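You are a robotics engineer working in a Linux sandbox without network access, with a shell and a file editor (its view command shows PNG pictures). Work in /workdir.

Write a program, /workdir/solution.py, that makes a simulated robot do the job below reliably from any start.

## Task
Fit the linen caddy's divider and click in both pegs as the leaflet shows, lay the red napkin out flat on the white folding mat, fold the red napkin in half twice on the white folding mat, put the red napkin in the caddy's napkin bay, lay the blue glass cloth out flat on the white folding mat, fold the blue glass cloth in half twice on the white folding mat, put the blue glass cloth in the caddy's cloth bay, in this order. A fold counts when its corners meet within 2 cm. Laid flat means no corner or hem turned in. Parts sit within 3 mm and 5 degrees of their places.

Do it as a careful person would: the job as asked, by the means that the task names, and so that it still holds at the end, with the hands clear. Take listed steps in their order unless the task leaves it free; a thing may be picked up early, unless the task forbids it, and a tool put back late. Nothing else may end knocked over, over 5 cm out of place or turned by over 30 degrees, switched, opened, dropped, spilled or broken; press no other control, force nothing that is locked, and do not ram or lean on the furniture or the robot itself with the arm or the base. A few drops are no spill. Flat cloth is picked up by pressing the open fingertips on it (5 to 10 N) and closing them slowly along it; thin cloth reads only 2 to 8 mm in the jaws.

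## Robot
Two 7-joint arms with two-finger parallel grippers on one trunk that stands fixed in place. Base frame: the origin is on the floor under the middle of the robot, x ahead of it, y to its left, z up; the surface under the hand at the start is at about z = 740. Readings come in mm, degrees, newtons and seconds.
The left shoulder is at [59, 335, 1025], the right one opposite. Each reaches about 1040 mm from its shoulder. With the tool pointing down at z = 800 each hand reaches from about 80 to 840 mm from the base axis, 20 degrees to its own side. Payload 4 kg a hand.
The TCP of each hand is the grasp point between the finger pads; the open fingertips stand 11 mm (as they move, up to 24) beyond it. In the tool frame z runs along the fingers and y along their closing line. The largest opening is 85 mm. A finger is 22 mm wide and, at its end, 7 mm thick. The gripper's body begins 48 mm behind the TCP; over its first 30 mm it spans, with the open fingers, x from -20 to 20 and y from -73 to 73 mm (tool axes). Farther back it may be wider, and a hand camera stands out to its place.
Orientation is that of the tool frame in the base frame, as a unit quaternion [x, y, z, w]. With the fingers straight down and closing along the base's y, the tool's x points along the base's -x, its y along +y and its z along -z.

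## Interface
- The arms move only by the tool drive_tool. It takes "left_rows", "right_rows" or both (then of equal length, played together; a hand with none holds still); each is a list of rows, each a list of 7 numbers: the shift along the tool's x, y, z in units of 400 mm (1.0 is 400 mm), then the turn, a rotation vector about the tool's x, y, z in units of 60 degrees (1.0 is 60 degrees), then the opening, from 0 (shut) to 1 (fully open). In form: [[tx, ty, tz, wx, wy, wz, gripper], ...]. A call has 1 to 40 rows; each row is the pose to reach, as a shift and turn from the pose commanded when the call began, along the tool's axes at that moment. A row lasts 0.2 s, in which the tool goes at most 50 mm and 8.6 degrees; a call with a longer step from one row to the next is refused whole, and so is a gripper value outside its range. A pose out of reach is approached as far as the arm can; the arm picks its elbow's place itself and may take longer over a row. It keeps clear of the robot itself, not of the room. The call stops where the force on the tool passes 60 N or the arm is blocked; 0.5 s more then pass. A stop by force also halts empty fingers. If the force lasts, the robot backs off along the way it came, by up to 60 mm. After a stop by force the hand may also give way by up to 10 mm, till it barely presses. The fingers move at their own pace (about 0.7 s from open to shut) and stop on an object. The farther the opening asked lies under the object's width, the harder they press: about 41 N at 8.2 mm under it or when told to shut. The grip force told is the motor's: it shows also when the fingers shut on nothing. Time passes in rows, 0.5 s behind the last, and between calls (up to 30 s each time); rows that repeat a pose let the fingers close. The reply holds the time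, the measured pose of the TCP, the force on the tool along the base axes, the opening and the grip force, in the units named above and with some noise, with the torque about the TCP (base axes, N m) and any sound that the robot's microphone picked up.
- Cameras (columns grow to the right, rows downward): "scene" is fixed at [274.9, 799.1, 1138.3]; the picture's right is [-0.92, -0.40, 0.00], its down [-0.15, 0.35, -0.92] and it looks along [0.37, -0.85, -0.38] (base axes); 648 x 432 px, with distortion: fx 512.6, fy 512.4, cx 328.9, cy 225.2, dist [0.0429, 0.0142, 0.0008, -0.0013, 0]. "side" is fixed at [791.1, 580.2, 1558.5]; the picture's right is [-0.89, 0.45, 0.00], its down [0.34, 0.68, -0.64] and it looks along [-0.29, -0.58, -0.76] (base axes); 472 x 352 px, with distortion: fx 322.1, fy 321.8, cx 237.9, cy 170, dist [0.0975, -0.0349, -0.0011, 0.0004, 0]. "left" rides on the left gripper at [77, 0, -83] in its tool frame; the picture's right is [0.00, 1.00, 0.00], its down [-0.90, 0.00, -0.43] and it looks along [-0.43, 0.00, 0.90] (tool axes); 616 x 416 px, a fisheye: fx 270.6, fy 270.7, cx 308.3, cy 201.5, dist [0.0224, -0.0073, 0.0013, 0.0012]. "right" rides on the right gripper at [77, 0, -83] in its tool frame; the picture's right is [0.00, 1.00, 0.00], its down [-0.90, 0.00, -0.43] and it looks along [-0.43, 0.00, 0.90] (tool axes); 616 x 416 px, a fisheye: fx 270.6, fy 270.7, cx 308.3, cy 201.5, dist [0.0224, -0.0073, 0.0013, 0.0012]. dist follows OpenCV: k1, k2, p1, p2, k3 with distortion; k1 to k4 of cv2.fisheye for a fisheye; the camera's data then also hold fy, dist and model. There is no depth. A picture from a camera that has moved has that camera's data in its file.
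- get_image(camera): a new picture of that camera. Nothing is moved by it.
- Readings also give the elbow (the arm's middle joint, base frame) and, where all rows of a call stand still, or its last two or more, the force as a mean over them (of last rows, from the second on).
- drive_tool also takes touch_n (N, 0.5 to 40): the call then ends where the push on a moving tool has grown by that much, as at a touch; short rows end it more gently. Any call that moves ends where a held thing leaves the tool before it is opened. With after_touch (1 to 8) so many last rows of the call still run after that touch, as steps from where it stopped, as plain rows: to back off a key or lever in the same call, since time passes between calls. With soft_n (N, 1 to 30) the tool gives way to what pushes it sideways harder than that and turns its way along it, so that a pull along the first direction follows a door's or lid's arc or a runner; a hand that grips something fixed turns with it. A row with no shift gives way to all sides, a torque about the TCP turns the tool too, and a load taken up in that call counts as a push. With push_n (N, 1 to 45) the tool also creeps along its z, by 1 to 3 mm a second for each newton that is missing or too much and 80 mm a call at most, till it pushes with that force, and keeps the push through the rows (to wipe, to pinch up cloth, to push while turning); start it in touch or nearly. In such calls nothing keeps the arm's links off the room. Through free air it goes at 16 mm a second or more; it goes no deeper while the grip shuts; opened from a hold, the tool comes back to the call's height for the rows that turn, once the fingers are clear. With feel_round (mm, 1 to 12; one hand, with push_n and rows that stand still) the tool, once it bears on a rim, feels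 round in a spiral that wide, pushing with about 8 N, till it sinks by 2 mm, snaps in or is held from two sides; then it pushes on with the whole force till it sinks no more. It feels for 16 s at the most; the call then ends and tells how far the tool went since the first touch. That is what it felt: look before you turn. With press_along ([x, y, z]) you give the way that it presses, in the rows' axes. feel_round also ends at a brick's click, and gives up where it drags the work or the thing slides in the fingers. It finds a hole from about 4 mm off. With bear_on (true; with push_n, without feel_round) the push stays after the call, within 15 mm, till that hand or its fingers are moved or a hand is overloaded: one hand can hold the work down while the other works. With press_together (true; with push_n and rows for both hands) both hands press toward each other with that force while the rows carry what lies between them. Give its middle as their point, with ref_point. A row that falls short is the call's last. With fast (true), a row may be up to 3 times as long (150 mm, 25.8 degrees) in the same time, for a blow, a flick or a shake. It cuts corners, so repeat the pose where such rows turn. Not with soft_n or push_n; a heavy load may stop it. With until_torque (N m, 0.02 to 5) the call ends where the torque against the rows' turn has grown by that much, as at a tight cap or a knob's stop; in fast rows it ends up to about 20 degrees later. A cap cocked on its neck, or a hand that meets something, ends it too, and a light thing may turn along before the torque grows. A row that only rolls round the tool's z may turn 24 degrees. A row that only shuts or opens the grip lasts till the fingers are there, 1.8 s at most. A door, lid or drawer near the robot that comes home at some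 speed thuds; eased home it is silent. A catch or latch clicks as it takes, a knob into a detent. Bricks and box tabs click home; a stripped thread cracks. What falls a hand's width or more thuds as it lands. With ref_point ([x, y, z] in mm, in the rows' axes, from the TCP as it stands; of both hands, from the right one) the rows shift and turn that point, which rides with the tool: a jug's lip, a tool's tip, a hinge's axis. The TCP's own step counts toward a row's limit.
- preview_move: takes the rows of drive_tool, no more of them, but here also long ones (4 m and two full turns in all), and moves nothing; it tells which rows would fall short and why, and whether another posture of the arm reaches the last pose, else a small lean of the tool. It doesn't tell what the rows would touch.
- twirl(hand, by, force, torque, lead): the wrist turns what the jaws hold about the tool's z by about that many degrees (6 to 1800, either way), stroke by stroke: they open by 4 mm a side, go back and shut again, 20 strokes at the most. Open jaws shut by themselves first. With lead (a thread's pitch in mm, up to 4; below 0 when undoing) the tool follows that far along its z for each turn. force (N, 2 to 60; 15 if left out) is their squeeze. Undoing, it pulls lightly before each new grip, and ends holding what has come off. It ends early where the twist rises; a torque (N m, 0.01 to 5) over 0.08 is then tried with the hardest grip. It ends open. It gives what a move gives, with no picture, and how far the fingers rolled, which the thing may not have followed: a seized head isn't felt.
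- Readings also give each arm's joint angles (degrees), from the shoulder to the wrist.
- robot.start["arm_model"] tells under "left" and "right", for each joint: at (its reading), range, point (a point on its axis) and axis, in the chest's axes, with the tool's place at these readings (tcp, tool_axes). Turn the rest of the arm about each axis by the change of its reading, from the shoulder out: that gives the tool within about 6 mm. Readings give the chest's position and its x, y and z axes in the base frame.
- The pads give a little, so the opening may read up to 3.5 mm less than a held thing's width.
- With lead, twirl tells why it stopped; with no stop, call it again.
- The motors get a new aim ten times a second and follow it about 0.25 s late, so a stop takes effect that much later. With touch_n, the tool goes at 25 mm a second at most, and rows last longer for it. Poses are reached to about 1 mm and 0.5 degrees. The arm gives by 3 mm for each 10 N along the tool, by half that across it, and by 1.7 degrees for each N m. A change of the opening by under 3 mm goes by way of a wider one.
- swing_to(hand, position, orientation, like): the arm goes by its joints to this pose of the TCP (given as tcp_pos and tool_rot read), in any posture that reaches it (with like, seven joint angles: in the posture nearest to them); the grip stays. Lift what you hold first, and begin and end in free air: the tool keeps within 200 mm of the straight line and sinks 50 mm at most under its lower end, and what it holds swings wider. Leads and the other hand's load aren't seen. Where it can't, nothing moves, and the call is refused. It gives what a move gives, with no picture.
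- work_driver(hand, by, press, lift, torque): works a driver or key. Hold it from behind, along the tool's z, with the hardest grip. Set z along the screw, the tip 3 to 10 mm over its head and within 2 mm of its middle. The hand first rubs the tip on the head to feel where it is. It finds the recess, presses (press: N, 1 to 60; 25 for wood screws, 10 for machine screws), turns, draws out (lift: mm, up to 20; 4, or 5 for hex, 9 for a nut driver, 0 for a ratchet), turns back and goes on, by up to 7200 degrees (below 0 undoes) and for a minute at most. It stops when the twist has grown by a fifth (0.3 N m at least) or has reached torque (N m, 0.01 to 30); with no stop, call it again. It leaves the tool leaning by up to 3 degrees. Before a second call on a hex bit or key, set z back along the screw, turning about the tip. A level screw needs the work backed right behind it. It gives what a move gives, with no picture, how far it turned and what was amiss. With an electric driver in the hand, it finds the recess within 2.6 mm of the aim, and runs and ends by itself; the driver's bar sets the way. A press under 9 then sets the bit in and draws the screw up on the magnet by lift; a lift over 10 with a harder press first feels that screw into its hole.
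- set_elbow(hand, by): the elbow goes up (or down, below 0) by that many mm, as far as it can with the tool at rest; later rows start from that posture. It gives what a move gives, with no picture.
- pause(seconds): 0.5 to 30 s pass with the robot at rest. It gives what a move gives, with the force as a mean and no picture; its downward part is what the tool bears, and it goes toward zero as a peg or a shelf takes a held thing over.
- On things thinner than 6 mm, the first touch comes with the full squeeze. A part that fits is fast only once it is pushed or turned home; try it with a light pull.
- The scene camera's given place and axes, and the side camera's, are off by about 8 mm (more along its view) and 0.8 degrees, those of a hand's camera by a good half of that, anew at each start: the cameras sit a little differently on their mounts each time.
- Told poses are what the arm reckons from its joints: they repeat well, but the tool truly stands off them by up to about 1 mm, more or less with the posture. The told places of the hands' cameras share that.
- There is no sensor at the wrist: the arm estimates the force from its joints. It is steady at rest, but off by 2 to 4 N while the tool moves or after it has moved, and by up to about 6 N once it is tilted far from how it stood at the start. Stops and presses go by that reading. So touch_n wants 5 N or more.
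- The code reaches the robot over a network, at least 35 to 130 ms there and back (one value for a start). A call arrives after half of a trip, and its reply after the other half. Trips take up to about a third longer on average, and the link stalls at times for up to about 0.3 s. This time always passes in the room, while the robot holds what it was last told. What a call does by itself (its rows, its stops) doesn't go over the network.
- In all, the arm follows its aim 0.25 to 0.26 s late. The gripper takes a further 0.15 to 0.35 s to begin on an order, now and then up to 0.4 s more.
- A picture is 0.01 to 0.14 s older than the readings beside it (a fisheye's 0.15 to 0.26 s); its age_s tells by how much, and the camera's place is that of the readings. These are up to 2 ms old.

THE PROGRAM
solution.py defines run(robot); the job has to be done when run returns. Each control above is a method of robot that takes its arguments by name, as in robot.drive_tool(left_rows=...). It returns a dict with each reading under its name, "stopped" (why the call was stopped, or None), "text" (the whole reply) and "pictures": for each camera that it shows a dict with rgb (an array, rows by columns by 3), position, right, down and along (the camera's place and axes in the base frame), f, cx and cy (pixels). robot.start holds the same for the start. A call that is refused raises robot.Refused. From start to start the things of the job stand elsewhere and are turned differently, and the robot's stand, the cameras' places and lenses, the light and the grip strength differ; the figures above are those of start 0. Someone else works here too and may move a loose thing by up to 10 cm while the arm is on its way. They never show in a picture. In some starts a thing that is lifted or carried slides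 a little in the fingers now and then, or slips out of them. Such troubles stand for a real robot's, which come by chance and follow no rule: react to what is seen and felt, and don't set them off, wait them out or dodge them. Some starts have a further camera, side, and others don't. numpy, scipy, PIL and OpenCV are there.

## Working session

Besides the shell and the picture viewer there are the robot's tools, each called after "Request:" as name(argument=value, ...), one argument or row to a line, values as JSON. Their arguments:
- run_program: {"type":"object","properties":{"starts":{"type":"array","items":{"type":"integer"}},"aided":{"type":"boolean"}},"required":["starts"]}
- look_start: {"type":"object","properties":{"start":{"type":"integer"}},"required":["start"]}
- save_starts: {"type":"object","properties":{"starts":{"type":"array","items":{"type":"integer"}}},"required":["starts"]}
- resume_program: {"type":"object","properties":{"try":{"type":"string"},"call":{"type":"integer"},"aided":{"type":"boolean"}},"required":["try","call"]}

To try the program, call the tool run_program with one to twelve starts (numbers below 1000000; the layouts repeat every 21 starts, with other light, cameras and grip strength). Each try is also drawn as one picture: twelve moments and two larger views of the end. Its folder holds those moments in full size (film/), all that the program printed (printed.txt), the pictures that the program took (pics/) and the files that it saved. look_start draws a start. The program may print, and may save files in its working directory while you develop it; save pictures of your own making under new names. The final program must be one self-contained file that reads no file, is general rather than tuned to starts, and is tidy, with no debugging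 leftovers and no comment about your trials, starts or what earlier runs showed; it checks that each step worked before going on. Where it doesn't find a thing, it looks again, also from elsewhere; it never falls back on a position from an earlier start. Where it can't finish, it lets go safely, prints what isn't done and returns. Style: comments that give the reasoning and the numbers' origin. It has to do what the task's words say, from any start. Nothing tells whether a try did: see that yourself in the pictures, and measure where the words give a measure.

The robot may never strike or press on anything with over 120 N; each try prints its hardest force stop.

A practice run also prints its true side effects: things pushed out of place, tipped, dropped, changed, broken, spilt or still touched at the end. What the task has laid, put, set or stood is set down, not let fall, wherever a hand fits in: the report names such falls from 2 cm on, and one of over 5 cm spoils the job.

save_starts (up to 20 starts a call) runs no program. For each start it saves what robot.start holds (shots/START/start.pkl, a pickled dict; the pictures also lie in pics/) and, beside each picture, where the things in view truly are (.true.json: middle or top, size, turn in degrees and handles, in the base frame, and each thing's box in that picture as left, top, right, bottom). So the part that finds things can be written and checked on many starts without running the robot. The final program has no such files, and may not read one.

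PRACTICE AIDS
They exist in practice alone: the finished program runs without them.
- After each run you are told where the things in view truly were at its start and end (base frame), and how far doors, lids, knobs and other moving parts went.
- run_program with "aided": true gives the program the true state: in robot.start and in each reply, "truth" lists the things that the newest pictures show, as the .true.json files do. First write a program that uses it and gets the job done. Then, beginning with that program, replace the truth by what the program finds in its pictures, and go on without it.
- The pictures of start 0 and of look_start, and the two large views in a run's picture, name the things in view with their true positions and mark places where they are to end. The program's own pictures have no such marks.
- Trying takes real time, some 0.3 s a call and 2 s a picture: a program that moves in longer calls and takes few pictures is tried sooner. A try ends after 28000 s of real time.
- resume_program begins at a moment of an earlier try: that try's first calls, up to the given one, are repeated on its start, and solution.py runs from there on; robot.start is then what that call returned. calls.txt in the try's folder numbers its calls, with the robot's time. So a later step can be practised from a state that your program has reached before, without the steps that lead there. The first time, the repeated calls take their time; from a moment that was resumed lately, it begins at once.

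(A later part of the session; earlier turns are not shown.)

```bash
cd /workdir; cat src/75_hands.py src/80_cloth.py
```

```text
# ---------------------------------------------------------------- handling cloth

# A point of a hand's course. `tips` are places for the fingertips' lowest point, all with the same
# tool axes. The fingers close along `way`. `pitch` puts the wrist ahead along the way and `roll` to
# the left of it; each degree that reach takes from the pitch costs `firm`.
Station = collections.namedtuple('Station', 'tips way pitch firm opening roll', defaults=(0, 0))
# A pinch: the outer finger lands `outside` an edge and the inner one `width` mm farther `inward`.
# Of that width the outer finger covers `sweep`.
Grip = collections.namedtuple('Grip', 'edge inward width outside sweep')

WIPE = 38.0
LEANS = np.arange(-44, 45, 4.0)


def edge_grip(bench, edge, inward, width=42, outside=4):
    """A pinch that stands some 15 mm of a corner or a hem up between the pads.

    The inner finger holds the cloth still and the outer one sweeps, but only as far as the mat's
    edge if it lands beside the mat: it would catch on that step."""
    steps = np.arange(0, width + 1, 2.0)
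    ends = edge + (steps[:, None, None] - outside) * inward + np.outer([-11, 11], np.cross(UP, inward))
    inside = (MAT_HALF - np.abs((ends - bench.mat) @ bench.mat_axes)[..., :2]).min(2).max(1)
    catches = inside[0] < 2 and inside.max() > -2
    return Grip(edge, inward, width, outside, steps[np.argmax(inside > -4)] if catches else width)


def anchor(grip):
    """Where the fingers meet."""
    return grip.edge + (grip.sweep - grip.outside) * grip.inward


def pinch_station(bench, grip):
    """An outer finger that lands beside the cloth is 2 mm the lower one, so that it scrapes under every layer."""
    outer, inner = (grip.edge + (along - grip.outside) * grip.inward for along in (0, grip.width))
    drop = 2.2 + bench.floor(inner) - bench.floor(outer) if grip.outside > 0 else 0
    return Station([at((outer + inner) / 2, bench.floor(outer))], grip.inward, -np.degrees(drop / grip.width), 4, grip.width)


def release_station(tips, way, pitch=15, wipe=WIPE):
    """Pinched cloth stands upright in the jaws; pitched ahead, it falls forward when they open."""
    return Station([tips, tips + wipe * way], way, pitch, 0.6, 16)


def hand_options(bench, hand, course, facing, liked):
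    """For each lean about the closing line: its cost and the poses along a course."""
    arm, every = bench.bot.arm[hand], np.arange(len(LEANS))
    total, chosen, wound = 0.1 * np.abs(LEANS - liked) + 0.012 * (LEANS - liked) ** 2, [], None
    for tips, way, pitch, firm, opening, roll in course:
        # Only in free air may the hand roll otherwise than wished.
        changes, rolls = grid(np.arange(-60, 61, 5) if firm < 1 else np.arange(-4, 5, 2),
                              roll + np.arange(-45, 46, 15) if firm < 0.3 else [roll]).T
        axes = turn(np.cross(UP, way), pitch + changes) @ tool(bearing(way) + 90 * facing, LEANS[:, None] - facing * rolls)
        offsets = -TIP * axes[..., 2] + (np.abs(axes[..., 2, :2]) @ [11, opening / 2 + 4])[..., None] * UP
        cost = firm * np.abs(changes) + 0.12 * np.abs(rolls - roll)
        for point in tips:
            cost = cost + np.interp(arm.slack(point + offsets, axes), (-300, 6, 60), (900, 1, 0))
            if point[2] < CADDY_FLOOR + 70:
                cost = cost + 8 * np.maximum(4 - clearance(point + offsets, axes, opening, bench.obstacles()), 0)
        # The last joint can't pass from one of its ends to the other.
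        last_joint = arm.wrist(tips[0] + offsets, axes)[3]
        if wound is not None:
            cost = cost + np.maximum(np.abs(last_joint - wound[:, None]) - 100, 0)
        best = every, cost.argmin(1)
        total, wound = total + cost[best], last_joint[best]
        chosen.append([(tips[0] + offset, rot, None) for offset, rot in zip(offsets[best], axes[best])])
    return list(zip(total, zip(*chosen)))


def plan(bench, courses, facings=None, leans=None):
    """The cheapest poses along one or two hands' courses that keep the arms apart, and their cost.

    A facing is 1 for the camera left of the way and -1 for right. Each hand keeps one lean
    throughout, since a change would twist the cloth in the jaws."""
    options = [sorted((option for facing in ((1, -1) if facings is None else facings[hand])
                       for option in hand_options(bench, hand, course, facing, leans[hand] if leans else 0)),
                      key=lambda option: option[0])[:20] for hand, course in courses.items()]
    for choice in sorted(itertools.product(*options), key=lambda choice: sum(cost for cost, _ in choice)):
        poses = {hand: list(option[1]) for hand, option in zip(courses, choice)}
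        if len(poses) == 1 or all(bench.bot.gap(*pair) > 28 for pair in zip(poses['left'], poses['right'])):
            return sum(cost for cost, _ in choice), poses
    return np.inf, None


def lean_of(axes):
    return np.degrees(np.arcsin(axes[2, 0]))


def facing_of(axes, way):
    return 1 if np.cross(way, axes[:, 0])[2] > 0 else -1


def facing_away(grips):
    """Facings that keep two hands' cameras on their outer sides."""
    middle = np.mean([anchor(grip) for grip in grips.values()], 0)
    return {h: (1 if np.cross(grip.inward, anchor(grip) - middle)[2] > 0 else -1,) for h, grip in grips.items()}


def holding(bot, hand):
    """A layer of cloth adds 1.5 mm or more to what empty jaws read."""
    return bot.asked[hand] == 0 and bot.opening(hand) > bot.empty[hand] + 1.0


def hover(bench, grips, poses):
    """Go above the first poses of the courses, and tell whether the robot finds all of them in reach."""
    bot = bench.bot
    for hand in set(HANDS) - set(grips):
        bench.alone(HANDS[hand == 'left'])
    bot.travel({h: (poses[h][0][0] + 35 * UP, poses[h][0][1], grip.width) for h, grip in grips.items()}, rest=2)
    joints(bench, 'hover')  #DEV
    return bot.reaches(poses)


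def first_in_reach(bench, options):
    """Hover for the cheapest of (cost, grips, poses, ...) that the robot can carry out, and return it."""
    for option in sorted(options, key=lambda option: option[0])[:4]:
        if option[0] < 150 and hover(bench, *option[1:3]):
            return option
    raise Setback('the arms would not reach')


def pinch(bench, grips, poses, tries=1):
    """Press the open fingertips down and close them slowly. At an edge, the outer finger does the sweeping."""
    bot = bench.bot
    for attempt in range(tries):
        # A miss has pushed the edge in, so the next try is wider on that side.
        widths = {h: grip.width + 14 * attempt for h, grip in grips.items()}
        sweeps = {h: (2 * grip.sweep / grip.width - 1) * grip.inward for h, grip in grips.items()}
        bot.go({h: [(poses[h][0][0] + 7 * attempt * grip.inward + rise * UP, poses[h][0][1], widths[h]) for rise in (16, 16, 5)]
                for h, grip in grips.items()}, step=30, rest=1)
        # A row that only shuts would last till the fingers are there, hence the 0.3 mm to and fro.
        shares = np.r_[0, 0, np.linspace(0, 1, 12), 1]
        bot.drive({h: [(bot.place(h) + 0.42 * widths[h] * share * sweeps[h] + 0.3 * (k % 2) * grip.inward,
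                        bot.axes(h), widths[h] * (1 - share)) for k, share in enumerate(shares)]
                   for h, grip in grips.items()}, push_n=7)
        print('  pinched', {h[0]: (bot.opening(h), round(lean_of(bot.axes(h))), round(bot.force(h)[2].item())) for h in grips}, bot.state['stopped'], in_jaws(bench, grips))  #DEV
        grips = {h: grip for h, grip in grips.items() if not holding(bot, h)}
        if not grips:
            return
        bot.go({h: [(bot.place(h) + 4 * UP, None, None)] for h in grips})
        release(bench, {h: -grip.inward for h, grip in grips.items()})
    raise Setback('the fingers missed the cloth')


def room_ahead(bench, place, axes, opening, way, wanted):
    """How much of a wanted way a hand can go before it comes within 3 mm of the caddy or the holder."""
    steps = np.arange(0, wanted + 1, 2.0)
    blocked = clearance(place + steps[:, None] * way, axes, opening, bench.obstacles()) < 3
    return steps[max(blocked.argmax() - 1, 0)] if blocked.any() else wanted


def release(bench, ways, wipe=WIPE):
    """Open while moving on, so that the rear finger stays behind the cloth and then strokes it down."""
    bot = bench.bot
    starts = {h: bot.place(h) for h in ways}
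    room = {h: room_ahead(bench, starts[h], bot.axes(h), 16, way, wipe) for h, way in ways.items()}
    bot.drive({h: [(starts[h] + min(ahead, room[h]) * way, bot.axes(h), 16) for ahead in (0, 2, 4, 6, 8, 8)] for h, way in ways.items()})
    bot.go({h: [(starts[h] + room[h] * way + rise * UP, None, None) for rise in (0, 30)] for h, way in ways.items()}, step=12)


def stroke(bench, strokes):
    """Sweep shut fingertips along just over the cloth; they turn down what stands up or is turned in on top.

    `strokes` gives each hand's start and end for the fingertips' lowest point."""
    bot, ways = bench.bot, {}
    for hand, (start, end) in strokes.items():
        axes, way = bot.arm[hand].eased([start, end], bot.axes(hand), TIP), unit(end - start)
        place = start - TIP * axes[:, 2] + np.abs(axes[2, :2]) @ [11, 7] * UP
        last = place + room_ahead(bench, place, axes, 0, way, length(end - start)) * way
        ways[hand] = [(point, axes, 0) for point in (place + 30 * UP, place + 20 * UP, place, last, last + 30 * UP)]
    bot.go({h: way[:3] for h, way in ways.items()}, step=25, rest=1)
    bot.go({h: way[3:] for h, way in ways.items()}, step=12)


def stroke_once(bench, start, end):
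    """A stroke by whichever hand is better placed."""
    course = [Station([start, end], unit(end - start), 0, 0.5)]
    _, poses = min((plan(bench, {hand: course}) for hand in HANDS), key=lambda option: option[0])
    (hand, ((place, axes, _),)), = poses.items()
    bench.bot.travel({hand: (place + 30 * UP, axes, 0), HANDS[hand == 'left']: bench.bot.parked(HANDS[hand == 'left'])})
    stroke(bench, {hand: (start, end)})


def drag(bench, hand):
    """Let the cloth hang from one hand and lay it out toward the right, so that a corner trails on the mat."""
    bot = bench.bot
    start, end = bench.on_mat(10, 135), bench.on_mat(P['drag_x'], -215)
    way = unit(end - start)
    # The longest hang is the diagonal, 420 mm.
    course = [Station([start + (end - start) * share + rise * UP], way, 10, 0.1)
              for share, rise in ((0, 420), (0.05, 330), (0.45, 150), (0.86, 45))]
    poses = plan(bench, {hand: course + [release_station(end + 6 * UP, way, 25)]}, leans={hand: 0})[1][hand]
    bot.travel({hand: poses[0]}, rest=2, level=1020)
    bot.go({hand: poses[1:]}, step=35)
    head = bot.tips(hand)
    release(bench, {hand: way})
    return head, way


def put_down(bench):
    """After a setback: lay down whatever cloth is still held, and lift the hands clear."""
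    bot = bench.bot
    high = [h for h in HANDS if holding(bot, h) and bot.tips(h)[2] > CADDY_RIM][-1:]
    free = [h for h in HANDS if h not in high]
    bot.go({h: [(None, None, max(bot.asked[h], 30))] * 2 for h in free})
    bot.travel({h: bot.parked(h) for h in free})
    for hand in high:
        drag(bench, hand)


# ---------------------------------------------------------------- laying flat

SIDE = {'left': 1, 'right': -1}
STROKE_LEVEL = MAT_TOP + 3.5  # just over one layer
TIP_HELD = 14.0  # how much of each hem a pinched corner puts into the jaws


def lifting_courses(bench, grips):
    """From two pinches straight up, then round and over until the cloth hangs across the mat."""
    tips = {h: anchor(grip) - 4 * grip.inward for h, grip in grips.items()}
    line, middle = tips['left'] - tips['right'], (tips['left'] + tips['right']) / 2
    swing, courses = wrap(bearing(bench.mat_axes[:, 1]) - bearing(line)), {}
    for hand, grip in grips.items():
        # The closing line turns the short way until it is square to the line between the hands.
        square = unit(np.cross(line, UP))
        ahead = 1 if square @ grip.inward > 0 else -1
        courses[hand] = [pinch_station(bench, grip), Station([at(tips[hand], MAT_TOP + 90)], grip.inward, 0, 0.19)] + [
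            Station([at(middle + moved * (bench.mat - middle) + SIDE[hand] * turn(UP, swung * swing) @ line / 2, MAT_TOP + rise)],
                    ahead * turn(UP, swung * swing) @ square, 0, 0.1, 0, 28 * SIDE[hand] * ahead)
            for moved, swung, rise in ((0.3, 0, 200), (0.7, 0.2, 290), (1, 0.6, 320), (1, 1, 320))]
    return courses


def flip_side(grips):
    """1 if the cloth turns over when it is laid away from the robot, -1 if toward it.

    A pinch doubles a tip that lies flat. If the cloth is turned over, that tip ends up on top,
    where a stroke opens it."""
    line = grips['left'].edge - grips['right'].edge
    return np.sign(sum(np.cross(grip.inward, line)[2] for grip in grips.values()))


def pair_plan(bench, grips):
    """Which hand takes which of two grips: cost, grips and poses by hand."""
    best = np.inf, None, None
    for one, other in (grips, grips[::-1]):
        line, taken = one.edge - other.edge, {'left': one, 'right': other}
        # From a pinch at the cloth's side the hands swing round the way that takes the cloth's body ahead.
        if unit(line) @ bench.mat_axes[:, 1] > (-0.4 if flip_side(taken) > 0 else 0.5):
            # Cameras that face each other need 230 mm between the hands.
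            cost, poses = plan(bench, lifting_courses(bench, taken), None if length(line) > 280 else facing_away(taken))
            if cost < best[0]:
                best = cost, taken, poses
    return best


def stretch(bench, longest):
    """Move the hands apart until the cloth between them is taut. Returns their span."""
    bot, across, zero = bench.bot, bench.mat_axes[:, 1], None
    while True:
        span = length(bot.tips('left') - bot.tips('right')) + 10
        bot.go({h: [(bot.place(h) + SIDE[h] * 5 * across, None, None)] for h in HANDS})
        pull = (bot.force('right') - bot.force('left')) @ across / 2
        # The force reading shifts by a few newtons whenever the arms start to move, so the first step sets its zero.
        zero = pull if zero is None else zero
        print(' %.0f:%.1f' % (span, pull - zero), end='')  #DEV
        if not all(holding(bot, h) for h in HANDS):
            raise Setback('the cloth slid from the fingers')
        if pull - zero > 3 or span > longest:
            return span - 1.2 * (pull - zero) - 2


def curtain(end, way, span, hang):
    """Courses that lay a curtain down along a way. The hem touches first, and from then on it is dragged."""
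    courses = {}
    for hand in HANDS:
        outward = SIDE[hand] * np.cross(UP, way) * np.sign(way[0])
        side, last = np.sign(np.cross(way, outward)[2]), end + span / 2 * outward
        # A corner is let go along its diagonal and well pitched, else its tip keeps standing up.
        courses[hand] = [Station([last - back * way + rise * UP], way, 12, 0.1, 0, 28 * side) for back, rise in (
            (hang + 55, hang + 35), (hang - 35, hang - 20), (75, 85))] + [
            Station([last - 25 * way + 32 * UP], turn(UP, 35 * side) @ way, 28, 0.25),
            release_station(last + 4 * UP, turn(UP, 45 * side) @ way, 28)]
    return courses


def spread(bench, grips, poses, size, odds):
    """Lift the cloth by two pinches, pull it taut between them and lay it out on the mat."""
    bot = bench.bot
    x, y, _ = bench.mat_axes.T
    pinch(bench, grips, poses, tries=2)
    leans = {h: lean_of(bot.axes(h)) for h in HANDS}
    # A corner reads 3.5 mm at the most, even doubled.
    odds = {h: odds[h] if bot.opening(h) < 4.5 else min(odds[h], 0.5) for h in HANDS}
    bot.go({h: poses[h][1:] for h in HANDS}, step=40, rest=1)
    span = stretch(bench, length(size))
    bot.picture('scene'); cloth_probe(bench, 'hanging span %.0f' % span)  #DEV
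    misses = np.abs(span + 2 * TIP_HELD - size)
    # The left hand stays 125 mm from the mat's middle at most, which leaves room beside the caddy.
    if misses.min() < 22:
        hang = size[1 - misses.argmin()] - TIP_HELD
        ahead, aside = hang / 2 - 12, min(0, 128 - span / 2)
    elif span > size.max():
        hang, ahead, aside = 230, 90, 125 - span / 2
    else:
        # The hem below the likelier corner comes to lie near the mat's middle.
        hang, ahead, aside = size.max(), 130, min((odds['right'] - odds['left']) * span / 3, 115 - span / 2)
    options = []
    for sign in (1, -1):
        courses = curtain(bench.mat + sign * ahead * x + aside * y, sign * x, span, hang)
        cost, poses = plan(bench, courses, {h: (facing_of(bot.axes(h), sign * x),) for h in HANDS}, leans)
        options.append((cost + 40 * (sign != flip_side(grips)), sign * x, poses, {h: courses[h][-1] for h in HANDS}))
    print('  lays', [(round(bearing(o[1])), np.round(o[0]).item()) for o in options], 'flip to', flip_side(grips))  #DEV
    for cost, way, poses, ends in sorted(options, key=lambda option: option[0]):
        if cost < 200 and bot.reaches(poses):
            break
    else:
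        raise Setback('the arms would not reach')
    bot.go({h: poses[h][:1] for h in HANDS}, step=35, rest=3)
    bot.go({h: poses[h][1:] for h in HANDS}, step=30)
    heads = [(bot.tips(h), 0.95 if misses.min() < 12 else odds[h]) for h in HANDS]
    cloth_probe(bench, 'down ' + in_jaws(bench, HANDS)); joints(bench)  #DEV
    release(bench, {h: end.way for h, end in ends.items()}, wipe=15)
    stroke(bench, {h: [at(end.tips[0] + along * end.way, STROKE_LEVEL) for along in (-25, 45)] for h, end in ends.items()})
    bench.laid = way  #DEV
    return heads, way


def corner_odds(outline, trail):
    """The outline's vertices with the chance that each is a corner of the cloth.

    A crease meets a hem at 90 degrees or more, so a sharper vertex is a corner unless a pinch made
    it. What trails last behind the hands hung lowest, and that is always a corner."""
    vertices, odds = outline.vertices(), []
    for vertex in vertices:
        chance = np.interp(vertex.angle, (95, 115, 150), (0.8, 0.3, 0.05))
        if trail is not None:
            heads, way = trail
            if vertex.point @ way < (outline.rim @ way).min() + 12:
                chance = max(chance, np.interp(vertex.angle, (110, 150), (0.95, 0.5)))
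            for head, was in heads:
                if length((vertex.point - head)[:2]) < 45:
                    chance = was * np.interp(vertex.angle, (115, 150), (1, 0.5))
        odds.append(chance)
    return vertices, odds


def promising_pairs(outline, size, trail):
    """Pairs of vertices for the two hands, as (promise, vertices, their odds of being corners)."""
    pairs = []
    for (a, p), (b, q) in itertools.combinations(zip(*corner_odds(outline, trail)), 2):
        apart = length(a.point - b.point)
        if apart < 105:
            continue
        match = np.interp(min(np.abs(apart + 4 - size)), (14, 35), (1, 0))
        straight = min(outline.waviness(a.index, b.index), outline.waviness(b.index, a.index)) < 16
        # Two neighbouring corners end the search. A corner and a point of its hem bring a neighbour to light.
        neighbours = 0 if apart > size.max() + 20 else 0.35 + 0.4 * match + 0.25 * match * straight
        ending = max(p * q, 0.5 * match * max(p, q)) * neighbours
        opening = max(p, q) * (0.2 + 0.2 * straight + 0.1 * min(apart / 200, 1)) * (apart < size.max() + 20)
        # Taking the same two points again would change little.
        again = trail is not None and all(any(length((v.point - head)[:2]) < 50 for head, _ in trail[0]) for v in (a, b))
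        pairs.append(((ending + (1 - ending) * opening) * (0.25 if again else 1), (a, b), (p, q)))
    return pairs


def drag_by_an_edge(bench, outline, trail, missed):
    """Drag the cloth over the mat by its likeliest corner."""
    options = []
    for vertex, chance in zip(*corner_odds(outline, trail)):
        for hand, veer in itertools.product(HANDS, (0, -30, 30)):
            # A fold springs out of a short pinch.
            grip = edge_grip(bench, vertex.point, turn(UP, veer) @ vertex.inward, 58 if chance < 0.5 else 42)
            cost, poses = plan(bench, {hand: [pinch_station(bench, grip)]})
            cost += 0.1 * abs(veer) + 25 * (hand == 'left') + 40 * (1 - chance)
            options.append((cost + 30 * sum(length(vertex.point - point) < 25 for point in missed), {hand: grip}, poses, chance))
    _, grips, poses, chance = first_in_reach(bench, options)
    mark(bench, 'drag', list(grips.values()), [chance])  #DEV
    missed += [grip.edge for grip in grips.values()]
    pinch(bench, grips, poses, tries=2)
    head, way = drag(bench, *grips)
    return [(head, chance)], way


def sides_to_flip(outline, corners, raised):
    """Like promising_pairs(), for a cloth that lies nearly flat.

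    A tip that stands up is pinched without harm and comes out flat, while it would be dragged
    under if it trailed. So the side with such tips is the one to take."""
    vertices = []
    for corner in corners:
        inward = unit(corners.mean(0) - corner)
        near = outline.rim[length(np.cross(outline.rim - corner, inward)) < 11]
        vertices.append(Vertex(0, corner + ((near - corner) @ inward).min() * inward, inward, 90))
    standing = [any(length((corner - point)[:2]) < 60 for point in raised) for corner in corners]
    return [(0.7 + 0.15 * (standing[k - 1] + standing[k]), (vertices[k - 1], vertices[k]), (0.95, 0.95)) for k in range(4)]


def spread_once(bench, outline, size, pairs, trail, missed):
    """The most promising move that the arms can make. Returns where the hands let go, and their way.

    `missed` lists the points where a move has failed since the cloth last changed."""
    best = -np.inf, None
    pairs = [(promise * 0.6 ** sum(length(v.point - point) < 25 for v in pair for point in missed), pair, odds)
             for promise, pair, odds in pairs if length((outline.middle - bench.mat)[:2]) < 200]
    for promise, pair, odds in sorted(pairs, key=lambda pair: -pair[0])[:6]:
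        for veers in [(0, 0)] + list(itertools.product((25, -25), repeat=2)):
            if promise - 0.05 * any(veers) <= max(best[0], 0.12):
                break
            grips = [edge_grip(bench, v.point, turn(UP, veer) @ v.inward) for v, veer in zip(pair, veers)]
            cost, taken, poses = pair_plan(bench, grips)
            merit = promise - 0.05 * any(veers) - max(cost - 25, 0) / 150
            if cost < 80 and merit > best[0]:
                best = merit, (taken, poses, size, dict(zip(HANDS, odds if taken['left'] is grips[0] else odds[::-1])))
    if best[1] is None:
        return drag_by_an_edge(bench, outline, trail, missed)
    mark(bench, 'pair %.2f' % best[0], list(best[1][0].values()), list(best[1][3].values()))  #DEV
    missed += [grip.edge for grip in best[1][0].values()]
    if not hover(bench, *best[1][:2]):
        raise Setback('the arms would not reach')
    return spread(bench, *best[1])


def flatness(outline, size):
    """None unless the cloth lies open; else its corners, how far short of each it ends, and whether its hems lie well."""
    if outline.area < 0.85 * size.prod():
        return None
    corners, gaps = outline.corners()
    ends = [outline.nearest(corner) for corner in corners]
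    waves = max(outline.waviness(ends[k - 1], ends[k]) for k in range(4))
    sides = length(corners - np.roll(corners, 1, 0))
    short = min((np.tile(wanted, 2) - sides for wanted in (size, size[::-1])), key=lambda short: np.abs(short).sum()).max()
    print('  flat? gaps', gaps, 'waves %.0f short %.0f area %.2f' % (waves, short, outline.area / size.prod()))  #DEV
    if gaps.max() > 45 or waves > 35 or short > 45:
        return None
    # A hem that is turned in takes 20 mm or more from the outline, and a blunt corner some of that too.
    return corners, gaps, max(waves - 4, short) < 16 + max(gaps.max() - 10, 0) and outline.area > 0.955 * size.prod()


def slide(bench, corners):
    """Press the shut fingertips on the flat cloth, ahead of its middle, and draw it square onto the mat."""
    bot, middle = bench.bot, corners.mean(0)
    x, y, _ = bench.mat_axes.T
    askew = np.mean([wrap(bearing(corners[k] - corners[k - 1]) - bearing(x), 90) for k in range(4)])
    offsets = {h: np.clip(8 * (bench.mat - middle) @ x, -85, 85) * x + SIDE[h] * 100 * y for h in HANDS}
    ways = {h: (at(middle + offset, MAT_TOP), bench.mat + turn(UP, -askew) @ offset) for h, offset in offsets.items()}
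    _, poses = plan(bench, {h: [Station(way, x, 0, 0.5)] for h, way in ways.items()}, {h: (SIDE[h],) for h in HANDS})
    print(' SLIDE', (bench.mat - middle)[:2], round(askew))  #DEV
    bot.travel({h: (poses[h][0][0] + 30 * UP, poses[h][0][1], 0) for h in HANDS})
    bot.go({h: [(poses[h][0][0] + 4 * UP, None, None)] for h in HANDS}, step=15, rest=1)
    count = int(max(length(end - start) for start, end in ways.values()) / 6) + 2
    bot.drive({h: [(bot.place(h) + share * (end - start), bot.axes(h), 0) for share in np.r_[0, 0, 0, np.linspace(0, 1, min(count, 30)), 1]]
               for h, (start, end) in ways.items()}, push_n=6)
    bot.go({h: [(bot.place(h) + 40 * UP, None, None)] for h in HANDS})


def lay_flat(bench, colour, around):
    """Returns the flat cloth's outline."""
    size, trail, missed, raised, strokes, slides = CLOTH_SIDES[colour], None, [], [], 0, 0
    for _ in range(ROUNDS):
        outline = see_cloth(bench, colour, around)
        around = outline.middle
        corners, gaps, smooth = flatness(outline, size) or (None, None, False)
        # A tip that stands upright falls 9 mm short of its corner, one that is turned in 12 mm or more.
        blunt = smooth and gaps.max() > (10.5 if strokes else 7)
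        if smooth and not blunt and (slides > 2 or np.all(np.abs((corners - bench.mat) @ bench.mat_axes)[:, :2] < MAT_HALF - 2)):
            return outline
        if bench.bot.state['time_s'] > P['until']: break  #DEV
        try:
            if blunt and strokes < 2:
                strokes += 1
                for corner, gap in zip(corners, gaps):
                    if gap > 7:
                        outward = unit(corner - corners.mean(0))
                        print(' STROKE', (corner - bench.mat)[:2], gap)  #DEV
                        stroke_once(bench, *(at(corner + along * outward, STROKE_LEVEL) for along in (-2 * gap - 25, 15)))
                        raised.append(corner)
            elif smooth and not blunt:
                slides += 1
                slide(bench, corners)
            else:
                pairs = promising_pairs(outline, size, trail) if corners is None else sides_to_flip(outline, corners, raised)
                trail = spread_once(bench, outline, size, pairs, trail, missed)
                # Tips that were taken standing lie flat now.
                raised = [head for head, _ in trail[0]] if corners is None else []
                around, missed, strokes, slides = bench.mat, [], 0, 0
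        except Setback as trouble:
            print('Laying out the %s cloth: %s.' % (colour, trouble))
            if any(bench.bot.tips(h)[2] > CADDY_RIM + 30 and bench.bot.asked[h] == 0 for h in HANDS):
                trail, missed, around = None, [], bench.mat
            put_down(bench)
    raise Setback("the %s cloth won't lie flat" % colour)
```

```bash
cd /workdir; cat src/85_fold.py src/70_outline.py src/50_bench.py dev/devhead.py dev/e30.py
```

```text
# ---------------------------------------------------------------- folding

def hem_grip(bench, outline, corner, beside, along, width=42):
    """A pinch on the edge between two corners, `along` mm from the first; at 0 it takes the corner itself."""
    way = unit(beside - corner)
    inward = np.cross(UP, way) * np.sign(np.cross(UP, way) @ (outline.middle - corner))
    if along == 0:
        inward = unit(inward + way)
    offsets = outline.rim - corner - along * way
    # The outer finger has to clear whatever sticks out most across its width.
    near = (length(np.cross(offsets, inward)) < 13) & (length(offsets) < 40)
    return edge_grip(bench, corner + along * way + min(offsets[near] @ inward, default=0) * inward, inward, width, 5)


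def folding_course(bench, grip, moved, goals, level, pitch):
    """Carry a pinch over to its mirror image, in which the edge `moved` lies on the edge `goals`.

    Both edges are pairs of corners, and it is the first ones that have to meet."""
    old, new = unit(moved[1] - moved[0]), unit(goals[1] - goals[0])
    mirror = np.outer(new, old) + np.outer(np.cross(new, UP), np.cross(UP, old))
    start, way = at(anchor(grip), MAT_TOP), -mirror @ grip.inward
    end = at(goals[0] + mirror @ (start - moved[0]) - P['short'] * way, MAT_TOP + level)
    swing = wrap(bearing(way) - bearing(grip.inward))
    # The arc stays a tenth inside the half circle about the crease, so the lower half isn't lifted.
    arc = [Station([start + (end - start) * s + np.sin(np.pi * s) ** 0.8 * (0.45 * length(end - start) * UP + 4 * old)],
                   turn(UP, s * swing) @ grip.inward, (pitch + 3) * s - 3, 0.3, 0, 0.22 * swing * np.sin(np.pi * s))
           for s in np.arange(1, 8) / 8]
    return [pinch_station(bench, grip)] + arc + [release_station(end, way, pitch, wipe=15)]


def end_of(corners, way, first):
    """The two corners that lie farthest along a way; of these the one farthest along `first` leads."""
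    return sorted(sorted(corners, key=lambda corner: corner @ way)[2:], key=lambda corner: -corner @ first)


def fold(bench, options, level):
    """Carry out the cheapest of (cost, grips, poses, courses, way), and stroke the pinched edge down. Returns the way."""
    bot = bench.bot
    print('  fold options', [(np.round(o[0]).item(), ''.join(h[0] for h in o[1]), round(bearing(o[4]))) for o in options])  #DEV
    _, grips, poses, courses, way = first_in_reach(bench, options)
    mark(bench, 'fold', list(grips.values()), [])  #DEV
    pinch(bench, grips, poses)
    cloth_probe(bench, 'pinched')  #DEV
    bot.go({h: poses[h][1:] for h in grips}, step=22, rest=1)
    bot.picture('scene'); cloth_probe(bench, 'over pitch %s' % [round(np.degrees(np.arcsin(-bot.axes(h)[:, 2] @ courses[h][-1].way))) for h in grips])  #DEV
    ends = {h: course[-1] for h, course in courses.items()}
    release(bench, {h: end.way for h, end in ends.items()}, wipe=15)
    cloth_probe(bench, 'released')  #DEV
    stroke(bench, {h: [at(end.tips[0] + along * end.way, MAT_TOP + level) for along in (-15, 50)] for h, end in ends.items()})
    return way


def step_cost(grips):
    """A fold needs the whole sweep, to catch every layer and to keep the cloth in its place."""
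    return 60 * sum(grip.sweep < grip.width for grip in grips.values())


def first_fold(bench, outline):
    """Lay the near hem on the far one, or the other way round. Returns the way that it went."""
    x, y, _ = bench.mat_axes.T
    corners, options = outline.corners()[0], []
    for way in (x, -x):
        grips, courses = {}, {}
        for hand in HANDS:
            moved, goals = (end_of(corners, sign * way, SIDE[hand] * y) for sign in (-1, 1))
            grips[hand] = hem_grip(bench, outline, *moved, P['along1'])
            courses[hand] = folding_course(bench, grips[hand], moved, goals, 8, 25)
        cost, poses = plan(bench, courses)
        options.append((cost + step_cost(grips) + 40 * ((way @ bench.laid > 0) == (P['along1'] == 0)), grips, poses, courses, way))
    return fold(bench, options, 8)


def second_fold(bench, outline, opened):
    """Carry one end of the strip over to the other. `opened` points from its crease to its open side.

    Returns the way that the end went."""
    y = bench.mat_axes[:, 1]
    corners, options = outline.corners()[0], []
    for way in (y, -y):
        moved, goals = (end_of(corners, sign * way, opened) for sign in (-1, 1))
        alongs = [length(moved[1] - moved[0]) - 22 if along < 0 else along for along in P['along2']]
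        for hands in itertools.permutations(HANDS, len(alongs)):
            grips = {h: hem_grip(bench, outline, *moved, along, 46) for h, along in zip(hands, alongs)}
            courses = {h: folding_course(bench, grip, moved, goals, 12, 22) for h, grip in grips.items()}
            cost, poses = plan(bench, courses, facing_away(grips) if len(grips) > 1 else None)
            # The packet is within easy reach of the caddy if it ends on the left.
            options.append((cost + step_cost(grips) + 80 * (way @ y < 0), grips, poses, courses, way))
    return fold(bench, options, 13)


def stow(bench, colour, outline, loose):
    """Take the packet by its four corners, which keeps them together, and draw it over a wall into its bay.

    `loose` points from its middle to those corners."""
    bot, caddy = bench.bot, bench.caddy
    corners = outline.corners()[0]
    k, options = int(np.argmax(corners @ loose)), []
    grips = [hem_grip(bench, outline, corners[k], corners[(k + step) % 4], P['along3'], 52) for step in (1, -1)]
    for grip, quarter in itertools.product(grips[:1 + (P['along3'] > 0)], range(4)):
        way = heading(bearing(caddy.x) + 90 * quarter + 45 * (P['along3'] == 0))
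        # Laid the way it was pinched, the packet turns over.
        offset = outline.middle - grip.edge - (grip.width - grip.outside) * grip.inward
        hang = max((corners - outline.middle + offset) @ grip.inward)
        end = caddy.bay(colour) + (offset @ grip.inward - 3) * way - offset @ np.cross(UP, grip.inward) * np.cross(UP, way)
        course = [Station([end - back * way + rise * UP], way, 10, 0.2) for back, rise in (
            (hang + 15, hang + 70), (hang, hang + 5), (60, 70), (25, 30))] + [release_station(end + 14 * UP, way, 10, wipe=14)]
        lift = [pinch_station(bench, grip), Station([at(anchor(grip) + 20 * grip.inward, MAT_TOP + 80)], grip.inward, 0, 0.3),
                Station([at(anchor(grip) + 60 * grip.inward, MAT_TOP + hang + 75)], grip.inward, 0, 0.2)]
        lift.append(Station([(lift[-1].tips[0] + course[0].tips[0]) / 2],
                            turn(UP, wrap(bearing(way) - bearing(grip.inward)) / 2) @ grip.inward, 0, 0.1))
        cost, poses = plan(bench, {'left': lift + course})
        # Behind the bay there should be a plain wall, not the divider or a peg.
        cost += 25 * max(0, -way @ caddy.y) + 15 * max(0, way @ unit(caddy.bay(colour) - caddy.middle))
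        options.append((cost + step_cost({'left': grip}), {'left': grip}, poses, way))
    print('  stow options', [(np.round(o[0]).item(), round(bearing(o[1]['left'].inward)), round(bearing(o[3]))) for o in options])  #DEV
    _, grips, poses, way = first_in_reach(bench, options)
    mark(bench, 'stow', list(grips.values()), [])  #DEV
    pinch(bench, grips, poses)
    cloth_probe(bench, 'pinched')  #DEV
    bot.go({'left': poses['left'][1:5]}, step=25, rest=2)
    bot.picture('scene'); cloth_probe(bench, 'above bay')  #DEV
    bot.go({'left': poses['left'][5:]}, step=18, rest=1)
    cloth_probe(bench, 'down')  #DEV
    release(bench, {'left': way}, wipe=14)


def do_cloth(bench, colour):
    bench.colour = colour  #DEV
    outline = lay_flat(bench, colour, bench.on_mat(0, -350))
    checkpoint(bench, 'flat')  #DEV
    first = first_fold(bench, outline)
    outline = see_cloth(bench, colour, bench.mat)
    report(bench, 'ONCE', outline)  #DEV
    second = second_fold(bench, outline, first)
    outline = see_cloth(bench, colour, outline.middle)
    report(bench, 'TWICE', outline)  #DEV
    stow(bench, colour, outline, first + second)
    outline = see_cloth(bench, colour, bench.caddy.bay(colour))
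    report(bench, 'STOWED', outline)  #DEV


# ---------------------------------------------------------------- seeing cloth

CLOTH_SIDES = {'red': np.array([290.0, 290.0]), 'blue': np.array([263.0, 303.0])}  # measured lying flat

Vertex = collections.namedtuple('Vertex', 'index point inward angle')


class Outline:
    """A cloth's outline from above: points 2 mm apart, counter-clockwise."""

    def __init__(self, rim, whole):
        self.whole = whole
        flat = rim[:, :2].astype(np.float32)
        if cv2.contourArea(flat, oriented=True) < 0:
            rim = rim[::-1]
        run = np.r_[0, np.cumsum(length(np.diff(rim, axis=0, append=rim[:1])))]
        self.rim = np.stack([np.interp(np.arange(0, run[-1], 2), run[:-1], values, period=run[-1]) for values in rim.T], -1)
        self.area = cv2.contourArea(flat)
        box = cv2.boxPoints(cv2.minAreaRect(flat))
        self.box = np.insert(box if cv2.contourArea(box, oriented=True) > 0 else box[::-1], 2, rim[0, 2], axis=1).astype(float)
        self.middle = self.box.mean(0)

    def vertices(self):
        """The convex bends of the outline, judged over 24 mm each way."""
        before, after = (np.roll(self.rim, shift, 0) - self.rim for shift in (12, -12))
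        angles = np.where(np.cross(after, before)[:, 2] > 0, angle(before, after), 180)
        return [Vertex(k, self.rim[k], unit(unit(before[k]) + unit(after[k])), angles[k])
                for k in np.flatnonzero((angles == ndimage.minimum_filter1d(angles, 21, mode='wrap')) & (angles < 150))]

    def stretch(self, first, last):
        return np.roll(self.rim, -first, 0)[:(last - first) % len(self.rim) + 1]

    def waviness(self, first, last):
        """How far the outline between two of its points strays from the straight line."""
        part = self.stretch(first, last)
        return length(np.cross(part - part[0], unit(part[-1] - part[0]))).max()

    def corners(self):
        """The four corners of a flat cloth, and how far short of each it ends.

        A corner is where its two hems would meet. Hems bow by 10 mm, so each is followed only near
        the corner, yet beyond the 25 mm that a pinched tip spoils."""
        def meeting(one, other):
            lines = []
            for part in (one, other):
                dx, dy, x, y = cv2.fitLine(part[:, :2].astype(np.float32), cv2.DIST_HUBER, 2, 0.01, 0.01).ravel()
                lines.append((dy, -dx, dx * y - dy * x))
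            meet = np.cross(*lines)
            return at(meet / (meet[2] + 1e-9), self.box[0, 2])

        found = []
        for corner in self.box:
            rim = np.roll(self.rim, -int(length(self.rim - corner).argmin()), 0)
            point = meeting(rim[14:48], rim[-48:-14])
            found.append(point if length(point - corner) < 45 and angle(rim[40] - rim[14], rim[-40] - rim[-14]) < 115 else corner)
        return np.array(found), np.array([length(self.rim - corner).min() for corner in found])

    def nearest(self, point):
        return int(length(self.rim - point).argmin())


def outline_in(cam, colour, centre, allowed, z=MAT_TOP + 2):
    """The largest patch of a colour where `allowed` holds, or None if it is too small for a cloth."""
    view = TopView(cam, centre, 330, z)
    patch = ((np.nan_to_num(shown(cam, colour, view.grid)) > 0.5) & allowed(view.grid)).astype(np.uint8)
    # The glass cloth's white stripes are 6 mm wide.
    patch = cv2.morphologyEx(patch, cv2.MORPH_CLOSE, cv2.getStructuringElement(cv2.MORPH_ELLIPSE, (13, 13)))
    patch = cv2.morphologyEx(patch, cv2.MORPH_OPEN, np.ones((3, 3)))
    rim = max(cv2.findContours(patch, cv2.RETR_EXTERNAL, cv2.CHAIN_APPROX_NONE)[0], key=cv2.contourArea, default=None)
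    if rim is None or cv2.contourArea(rim) < 4000:
        return None
    columns, rows = rim[:, 0].T
    whole = ndimage.binary_erosion(view.seen, iterations=4)[rows, columns].all()
    return Outline(ndimage.gaussian_filter1d(view.points(rim[:, 0]), 1.5, axis=0, mode='wrap'), whole)


def see_cloth(bench, colour, around):
    """The cloth's outline from straight above. It is sought around a point first, then all over the table."""
    bot = bench.bot

    def on_table(points):
        # The floor tiles, which are red too, show beyond the table's edge, 25 mm before the mat.
        x, y, _ = np.moveaxis((points - bench.mat) @ bench.mat_axes, -1, 0)
        for p in MASKS: x = np.where(length((points - p)[..., :2]) < 22, 999, x)  #DEV
        return (x > -MAT_HALF[0] - 22) & (x < 330) & (bench.caddy.local(points)[..., 1] < 95)

    for target in [around] + [bench.on_mat(x, y) for x, y in ((0, -350), (0, 0), (30, 290), (50, -620))]:
        for _ in range(3):
            hand = 'right' if target[1] < 130 else 'left'
            other = HANDS[hand == 'left']
            bot.travel({hand: bot.viewing(hand, target, 410), other: bot.parked(other)}, rest=2)
            cam = bench.eyes.look(hand)
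            outline = outline_in(cam, colour, target, on_table)
            sketch(bench, colour, cam, outline, target)  #DEV
            if outline is None:
                break
            if outline.whole and length((outline.middle - target)[:2]) < 130:
                return outline
            target = outline.middle
        else:
            return outline
    raise Setback('the %s cloth is not to be seen' % colour)


# ---------------------------------------------------------------- the workplace

class Bench:
    """The robot, its cameras and what is known of the table."""

    def __init__(self, robot):
        self.bot = Robot(robot)
        self.eyes = Eyes(self.bot)
        self.mat = None  # the middle of its top
        self.mat_axes = None
        self.caddy = None
        self.pegged = []  # the colours of the pegs that are in
        self.holder = []  # as obstacles
        self.overview = []

    def survey(self):
        """Look over the table from three sides with each hand: it shows the things and calibrates the cameras."""
        bot, eyes = self.bot, self.eyes
        posts = {'left': np.array([480.0, 200, 1010]), 'right': np.array([480.0, -230, 1010])}
        for hand in HANDS:
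            # The arms may start wound up; a swing brings each into the elbow-up posture.
            if not bot.swing(hand, posts[hand], tool(0, 15)):
                bot.travel({hand: (posts[hand], tool(0, 15), None)})
        bot.go({h: [(None, None, 0)] for h in HANDS}, rest=3)
        bot.empty = {h: bot.opening(h) for h in HANDS}
        print('empty', bot.empty)  #DEV
        for yaw, lean in ((80, 40), (-80, 40), (0, 15)):
            bot.go({h: [(posts[h], tool(yaw, lean), bot.FULL)] for h in HANDS}, rest=2)
            for hand in HANDS:
                eyes.album[hand].append(eyes.noted(hand, bot.picture(hand)))
        for hand in HANDS:
            eyes.learn_mount(hand, posts[hand])
        taken = eyes.album['left'][-3:] + eyes.album['right'][-3:]
        mat = find_mat([eyes.corrected(cam) for cam in taken[1:4] + taken[5:]])
        if mat is None:
            raise Setback('the mat is not to be seen')
        self.mat, self.mat_axes = mat[:3], turn(UP, mat[3])
        for hand in HANDS:
            eyes.learn_tint(hand, self.mat)
        self.overview = [eyes.corrected(cam) for cam in taken]
        self.caddy = find_caddy(self.overview, self.mat + [0, 200, 0], 450)
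        if self.caddy is None:
            self.search_caddy()

    def alone(self, hand):
        """Park the other hand."""
        other = HANDS[hand == 'left']
        if np.linalg.norm(self.bot.place(other) - self.bot.parked(other)[0]) > 20:
            self.bot.travel({other: self.bot.parked(other)})

    def search_caddy(self):
        self.alone('left')
        for along, aside in ((0, 380), (200, 380), (-120, 380), (0, 200)):
            target = self.mat + [along, aside, 0]
            self.caddy = find_caddy([self.eyes.view('left', target, 330)], target, 350, self.pegged)
            if self.caddy:
                return
        raise Setback("the caddy's sockets are not to be seen")

    def measure_caddy(self):
        """Look straight down on the sockets. Returns the picture."""
        for _ in range(2):
            target = (self.caddy.socket('red') + self.caddy.socket('blue')) / 2
            cam = self.eyes.view('left', target, 220, yaws=bearing(self.caddy.x) + np.array([90, -90]), learn=True)
            found = find_caddy([cam], target, 250, self.pegged)
            if found:
                self.caddy = found
                return cam
            self.search_caddy()
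        raise Setback("the caddy's sockets are not to be seen")

    def obstacles(self):
        return self.caddy.obstacles() + self.holder

    def on_mat(self, x, y, z=MAT_TOP):
        return at(self.mat + self.mat_axes @ [x, y, 0], z)

    def floor(self, point):
        """The height of what a thing at this place lies on."""
        if np.all(np.abs(self.caddy.local(point)[:2]) < [194, 97]):
            return CADDY_FLOOR
        return MAT_TOP if np.all(np.abs((point - self.mat) @ self.mat_axes)[:2] < MAT_HALF) else TABLE

# ---- dev helpers
import time, os, sys, json, pickle
np.set_printoptions(precision=1, suppress=True, linewidth=200)
def show(b,h,tag=''):
    s=b.state; print(tag,h,'t',s['time_s'],'p',s[h+'_tcp_pos'],'F',s[h+'_contact_force'],'o',s[h+'_opening'],'gf',s[h+'_grasp_force'],'q',np.round(s[h+'_joint angles']).astype(int).tolist(), ('STOP '+s['stopped'][:90]) if s['stopped'] else '')
def truth(b,name):
    for t in b.state.get('truth',[]):
        if t['name']==name: return t
def T(b,N,tag=''):
    t=truth(b,N); print(tag,'t=%.1f'%b.state['time_s'],t and (np.array(t['own_corners']).astype(int).tolist(),t['lies_open'],t['top_z']))
def loadpic(f):
    c={k:(np.array(v) if isinstance(v,list) else v) for k,v in json.load(open(f.replace('.png','.json'))).items()}
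    c['rgb']=cv2.imread(f)[...,::-1].copy(); return c
def ortho(c,x0,x1,y0,y1,z,res=1.0):
    xs=np.arange(x1,x0,-res); ys=np.arange(y1,y0,-res); X,Y=np.meshgrid(xs,ys,indexing='ij')
    uv=project(c,np.stack([X,Y,np.full_like(X,z)],-1)).astype(np.float32)
    return cv2.remap(c['rgb'],uv[...,0],uv[...,1],cv2.INTER_CUBIC)
_logf=None
def log(*a):
    global _logf
    if _logf is None: _logf=open('log.txt','w')
    _logf.write(' '.join(str(x) for x in a)+'\n'); _logf.flush()
_print=print
print=log
def tool_of(c):
    F=camera_axes(c); M=np.array([[0,1,0],[-.9,0,-.43],[-.43,0,.9]]).T; M/=np.linalg.norm(M,axis=0); R=F@np.linalg.inv(M); return c['position']-R@[77,0,-83],R
def loadhand(f,err=None,g=85):
    c=loadpic(f); p,R=tool_of(c)
    if err is not None: c=remounted(c,err)
    c['free']=free_pixels(c,p,R,g); return c
_mounts={}
def tool_at(c,s,h):
    if (s,h) not in _mounts:
        st=pickle.load(open('/workdir/shots/%d/start.pkl'%s,'rb')); c0=st['pictures'][h]; R=Rotation.from_quat(st[h+'_tool_rot']).as_matrix()
        _mounts[s,h]=(R.T@(np.array(c0['position'])-st[h+'_tcp_pos']),R.T@camera_axes(c0),st[h+'_opening'])
    t,M,g=_mounts[s,h]; R=Rotation.from_matrix(camera_axes(c)@np.linalg.inv(M)).as_matrix(); return c['position']-R@t,R,g
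def probe(bench,what,tag=''):
    b=bench.bot
    if 'truth' not in b.state: return
    n={'red':'red marker peg','blue':'blue marker peg','divider':'caddy divider'}[what]
    b.picture('scene'); t=truth(b,n); c=truth(b,'linen caddy')
    print('   TRUTH',tag,what,t and (t['centre'],t['yaw'],t['tilt']),'caddy',c and (c['centre'][:2],c['yaw']))
def log(*a,end='\n'):
    global _logf
    if _logf is None: _logf=open('log.txt','w')
    _logf.write(' '.join(str(x) for x in a)+end); _logf.flush()
print=log
_NAMES={'red':'red napkin','blue':'blue glass cloth'}
_n=[0]; _last={}
def cloth_truth(bench):
    t=truth(bench.bot,_NAMES[bench.colour]) if 'truth' in bench.bot.state else None
    return t
def spreads(c):
    d=lambda i,j:int(np.linalg.norm(c[i]-c[j]))
    return [d(0,1),d(1,2),d(2,3),d(3,0),d(0,2),d(1,3)]
def cloth_probe(bench,tag):
    t=cloth_truth(bench)
    if t:
        c=np.array(t['own_corners']); print('  TRUTH',tag,'t=%.0f'%bench.bot.state['time_s'],(c-at(bench.mat,742)).astype(int).tolist(),'open',t['lies_open'],'top',int(t['top_z'])-742,'d',spreads(c))
def sketch(bench,colour,cam,outline,target):
    _n[0]+=1; bench.colour=colour
    v=TopView(cam,target,260,744,1.0); im=np.ascontiguousarray(v.rgb[::-1,::-1,::-1])
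    px=lambda p:(int(round(519-(p[1]-v.origin[1]))),int(round(519-(p[0]-v.origin[0]))))
    t=cloth_truth(bench)
    if outline is not None:
        for p in outline.rim[::3]: cv2.circle(im,px(p),0,(0,255,0),-1)
    if t:
        for k,p in enumerate(t['own_corners']): cv2.circle(im,px(p),4,(0,255,255),1); cv2.putText(im,'%d:%d'%(k,p[2]-742),(px(p)[0]+5,px(p)[1]),0,0.5,(0,0,0),1)
    cv2.putText(im,'%d t%.0f %s'%(_n[0],bench.bot.state['time_s'],t and t['lies_open']),(5,25),0,0.8,(255,0,255),2)
    _last.update(im=im,px=px,name='look%02d.jpg'%_n[0]); cv2.imwrite(_last['name'],im)
    pickle.dump(dict(colour=colour,rim=outline and outline.rim,truth=t,mat=bench.mat,cam={k:x for k,x in cam.items() if k not in ('red','blue','white','grey','light')},tint=bench.eyes.tint[cam['hand']],target=target),open('look%02d.pkl'%_n[0],'wb'))
    print('LOOK',_n[0],colour,outline and 'area %.2f box %s whole %s'%(outline.area/CLOTH_SIDES[colour].prod(),length(outline.box-np.roll(outline.box,1,0))[:2],outline.whole)); cloth_probe(bench,'')
def mark(bench,tag,grips,odds):
    t=cloth_truth(bench); near=[]
    for g in grips:
        cv2.arrowedLine(_last['im'],_last['px'](g.edge-g.outside*g.inward),_last['px'](g.edge+(g.width-g.outside)*g.inward),(255,0,255),2)
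        if t: d=length((np.array(t['own_corners'])-g.edge)[:,:2]); near.append((int(d.argmin()),int(d.min())))
    cv2.putText(_last['im'],tag,(5,510),0,0.7,(255,0,255),2); cv2.imwrite(_last['name'],_last['im'])
    print(' MOVE',tag,np.round(odds,2).tolist(),near)
def checkpoint(bench,tag):
    api=bench.bot.api; ov=bench.overview; al=bench.eyes.album; st=bench.bot.state
    bench.bot.api=None; bench.overview=[]; bench.eyes.album={h:[None]*8 for h in HANDS}; bench.bot.state={k:v for k,v in st.items() if k!='pictures'}
    d={k:v for k,v in bench.__dict__.items() if k not in ('bot','eyes','caddy')}
    pickle.dump(dict(empty=bench.bot.empty,bench=d,caddy=bench.caddy.__dict__,error=bench.eyes.error,tint=bench.eyes.tint,arm_model=st['arm_model']),open('bench.pkl','wb'))
    bench.bot.api=api; bench.overview=ov; bench.eyes.album=al; bench.bot.state=st
    print('CHECKPOINT',tag,'t',st['time_s'],'real %.0f'%(time.time()-_t0),'cpu %.0f'%time.process_time())
_t0=time.time()
def restored(robot,folder):
    d=pickle.load(open('/workdir/runs/%s/bench.pkl'%folder,'rb')); robot.start.setdefault('arm_model',d['arm_model']); robot.start.setdefault('pictures',{})
    bench=Bench(robot); bench.__dict__.update(d['bench']); bench.caddy=Caddy.__new__(Caddy); bench.caddy.__dict__.update(d['caddy'])
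    bench.bot.empty=d.get('empty',bench.bot.empty); bench.eyes.error,bench.eyes.tint=d['error'],d['tint']; bench.eyes.album={h:[None]*8 for h in HANDS}
    return bench
def own(bench): return np.array(cloth_truth(bench)['own_corners'])
def joints(bench,tag=''): print('   q',tag,{h[0]:np.round(bench.bot.state[h+'_joint angles']).astype(int).tolist() for h in HANDS})
def in_jaws(bench,hands):
    t=cloth_truth(bench); out=''
    if t:
        for h in hands:
            d=(np.array(t['own_corners'])-bench.bot.tips(h))@bench.bot.axes(h); k=int(length(d).argmin())
            out+=' %s:c%d%s'%(h[0],k,(d[k]*[1,1,-1]).round().astype(int).tolist())
    return out
def START():
    import re
    m=re.search(r'start(\d+)',os.getcwd()); return int(m.group(1)) if m else -1
P=dict(short=2,along1=50,along2=[62],along3=0,drag_x=-30,until=420)
ROUNDS=14
MASKS=[]
def report(bench,tag,outline):
    t=cloth_truth(bench); c,g=outline.corners(); out='%s t=%.0f sides %s'%(tag,bench.bot.state['time_s'],length(c-np.roll(c,1,0)).round().astype(int).tolist())
    if t:
        T=np.array(t['own_corners']); D=length((T[:,None]-T)[...,:2]); Z=(T[:,2]-742).astype(int).tolist()
        if tag=='ONCE':
            pr=min(([(0,1),(3,2)],[(0,3),(1,2)]),key=lambda pr:sum(D[p] for p in pr)); out+=' ERR %s'%[(p,(T[p[1]]-T[p[0]]).round().astype(int).tolist()) for p in pr]
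        else: out+=' SPREAD xy %.0f 3d %.0f %s'%(D.max(),length(T[:,None]-T).max(),(T-T.mean(0))[:,:2].round().astype(int).tolist())
        out+=' z %s top %d'%(Z,t['top_z']-742)
    if tag=='STOWED': L=bench.caddy.local(outline.rim)-bench.caddy.local(bench.caddy.bay(bench.colour)); out+=' in bay %s %s'%(L.min(0)[:2].round(),L.max(0)[:2].round())
    print(out); checkpoint(bench,tag)
ROUNDS = 10
def run(robot):
    bench=Bench(robot); bench.survey()
    allt={x['name']:x for x in list(robot.start['truth'])+list(bench.bot.state['truth'])}
    t=allt.get('parts holder') or allt['caddy divider']; c=np.array(t['centre']); a=heading(t['yaw'])
    if t['name']!='parts holder': c=c-[17,0,0]
    bench.holder=[(c-75*a,c+75*a,35,HOLDER_TOP),(c+[17,0,0]-94*a,c+[17,0,0]+94*a,12,804)]
    MASKS.extend(np.array(x['centre']) for n,x in allt.items() if 'peg' in n)
    n=START(); k=n//21
    P.update(along1=(0,50)[k//2%2], along2=([62],[0],[40,-1])[k%3], along3=(0,35)[k//6%2], until=330)
    colour='blue' if k%2 else 'red'
    if colour=='blue': P['drag_x']=90
    print(colour,P)
    try: do_cloth(bench,colour)
    except Setback as e: print('SETBACK',e)
    checkpoint(bench,'end')
```

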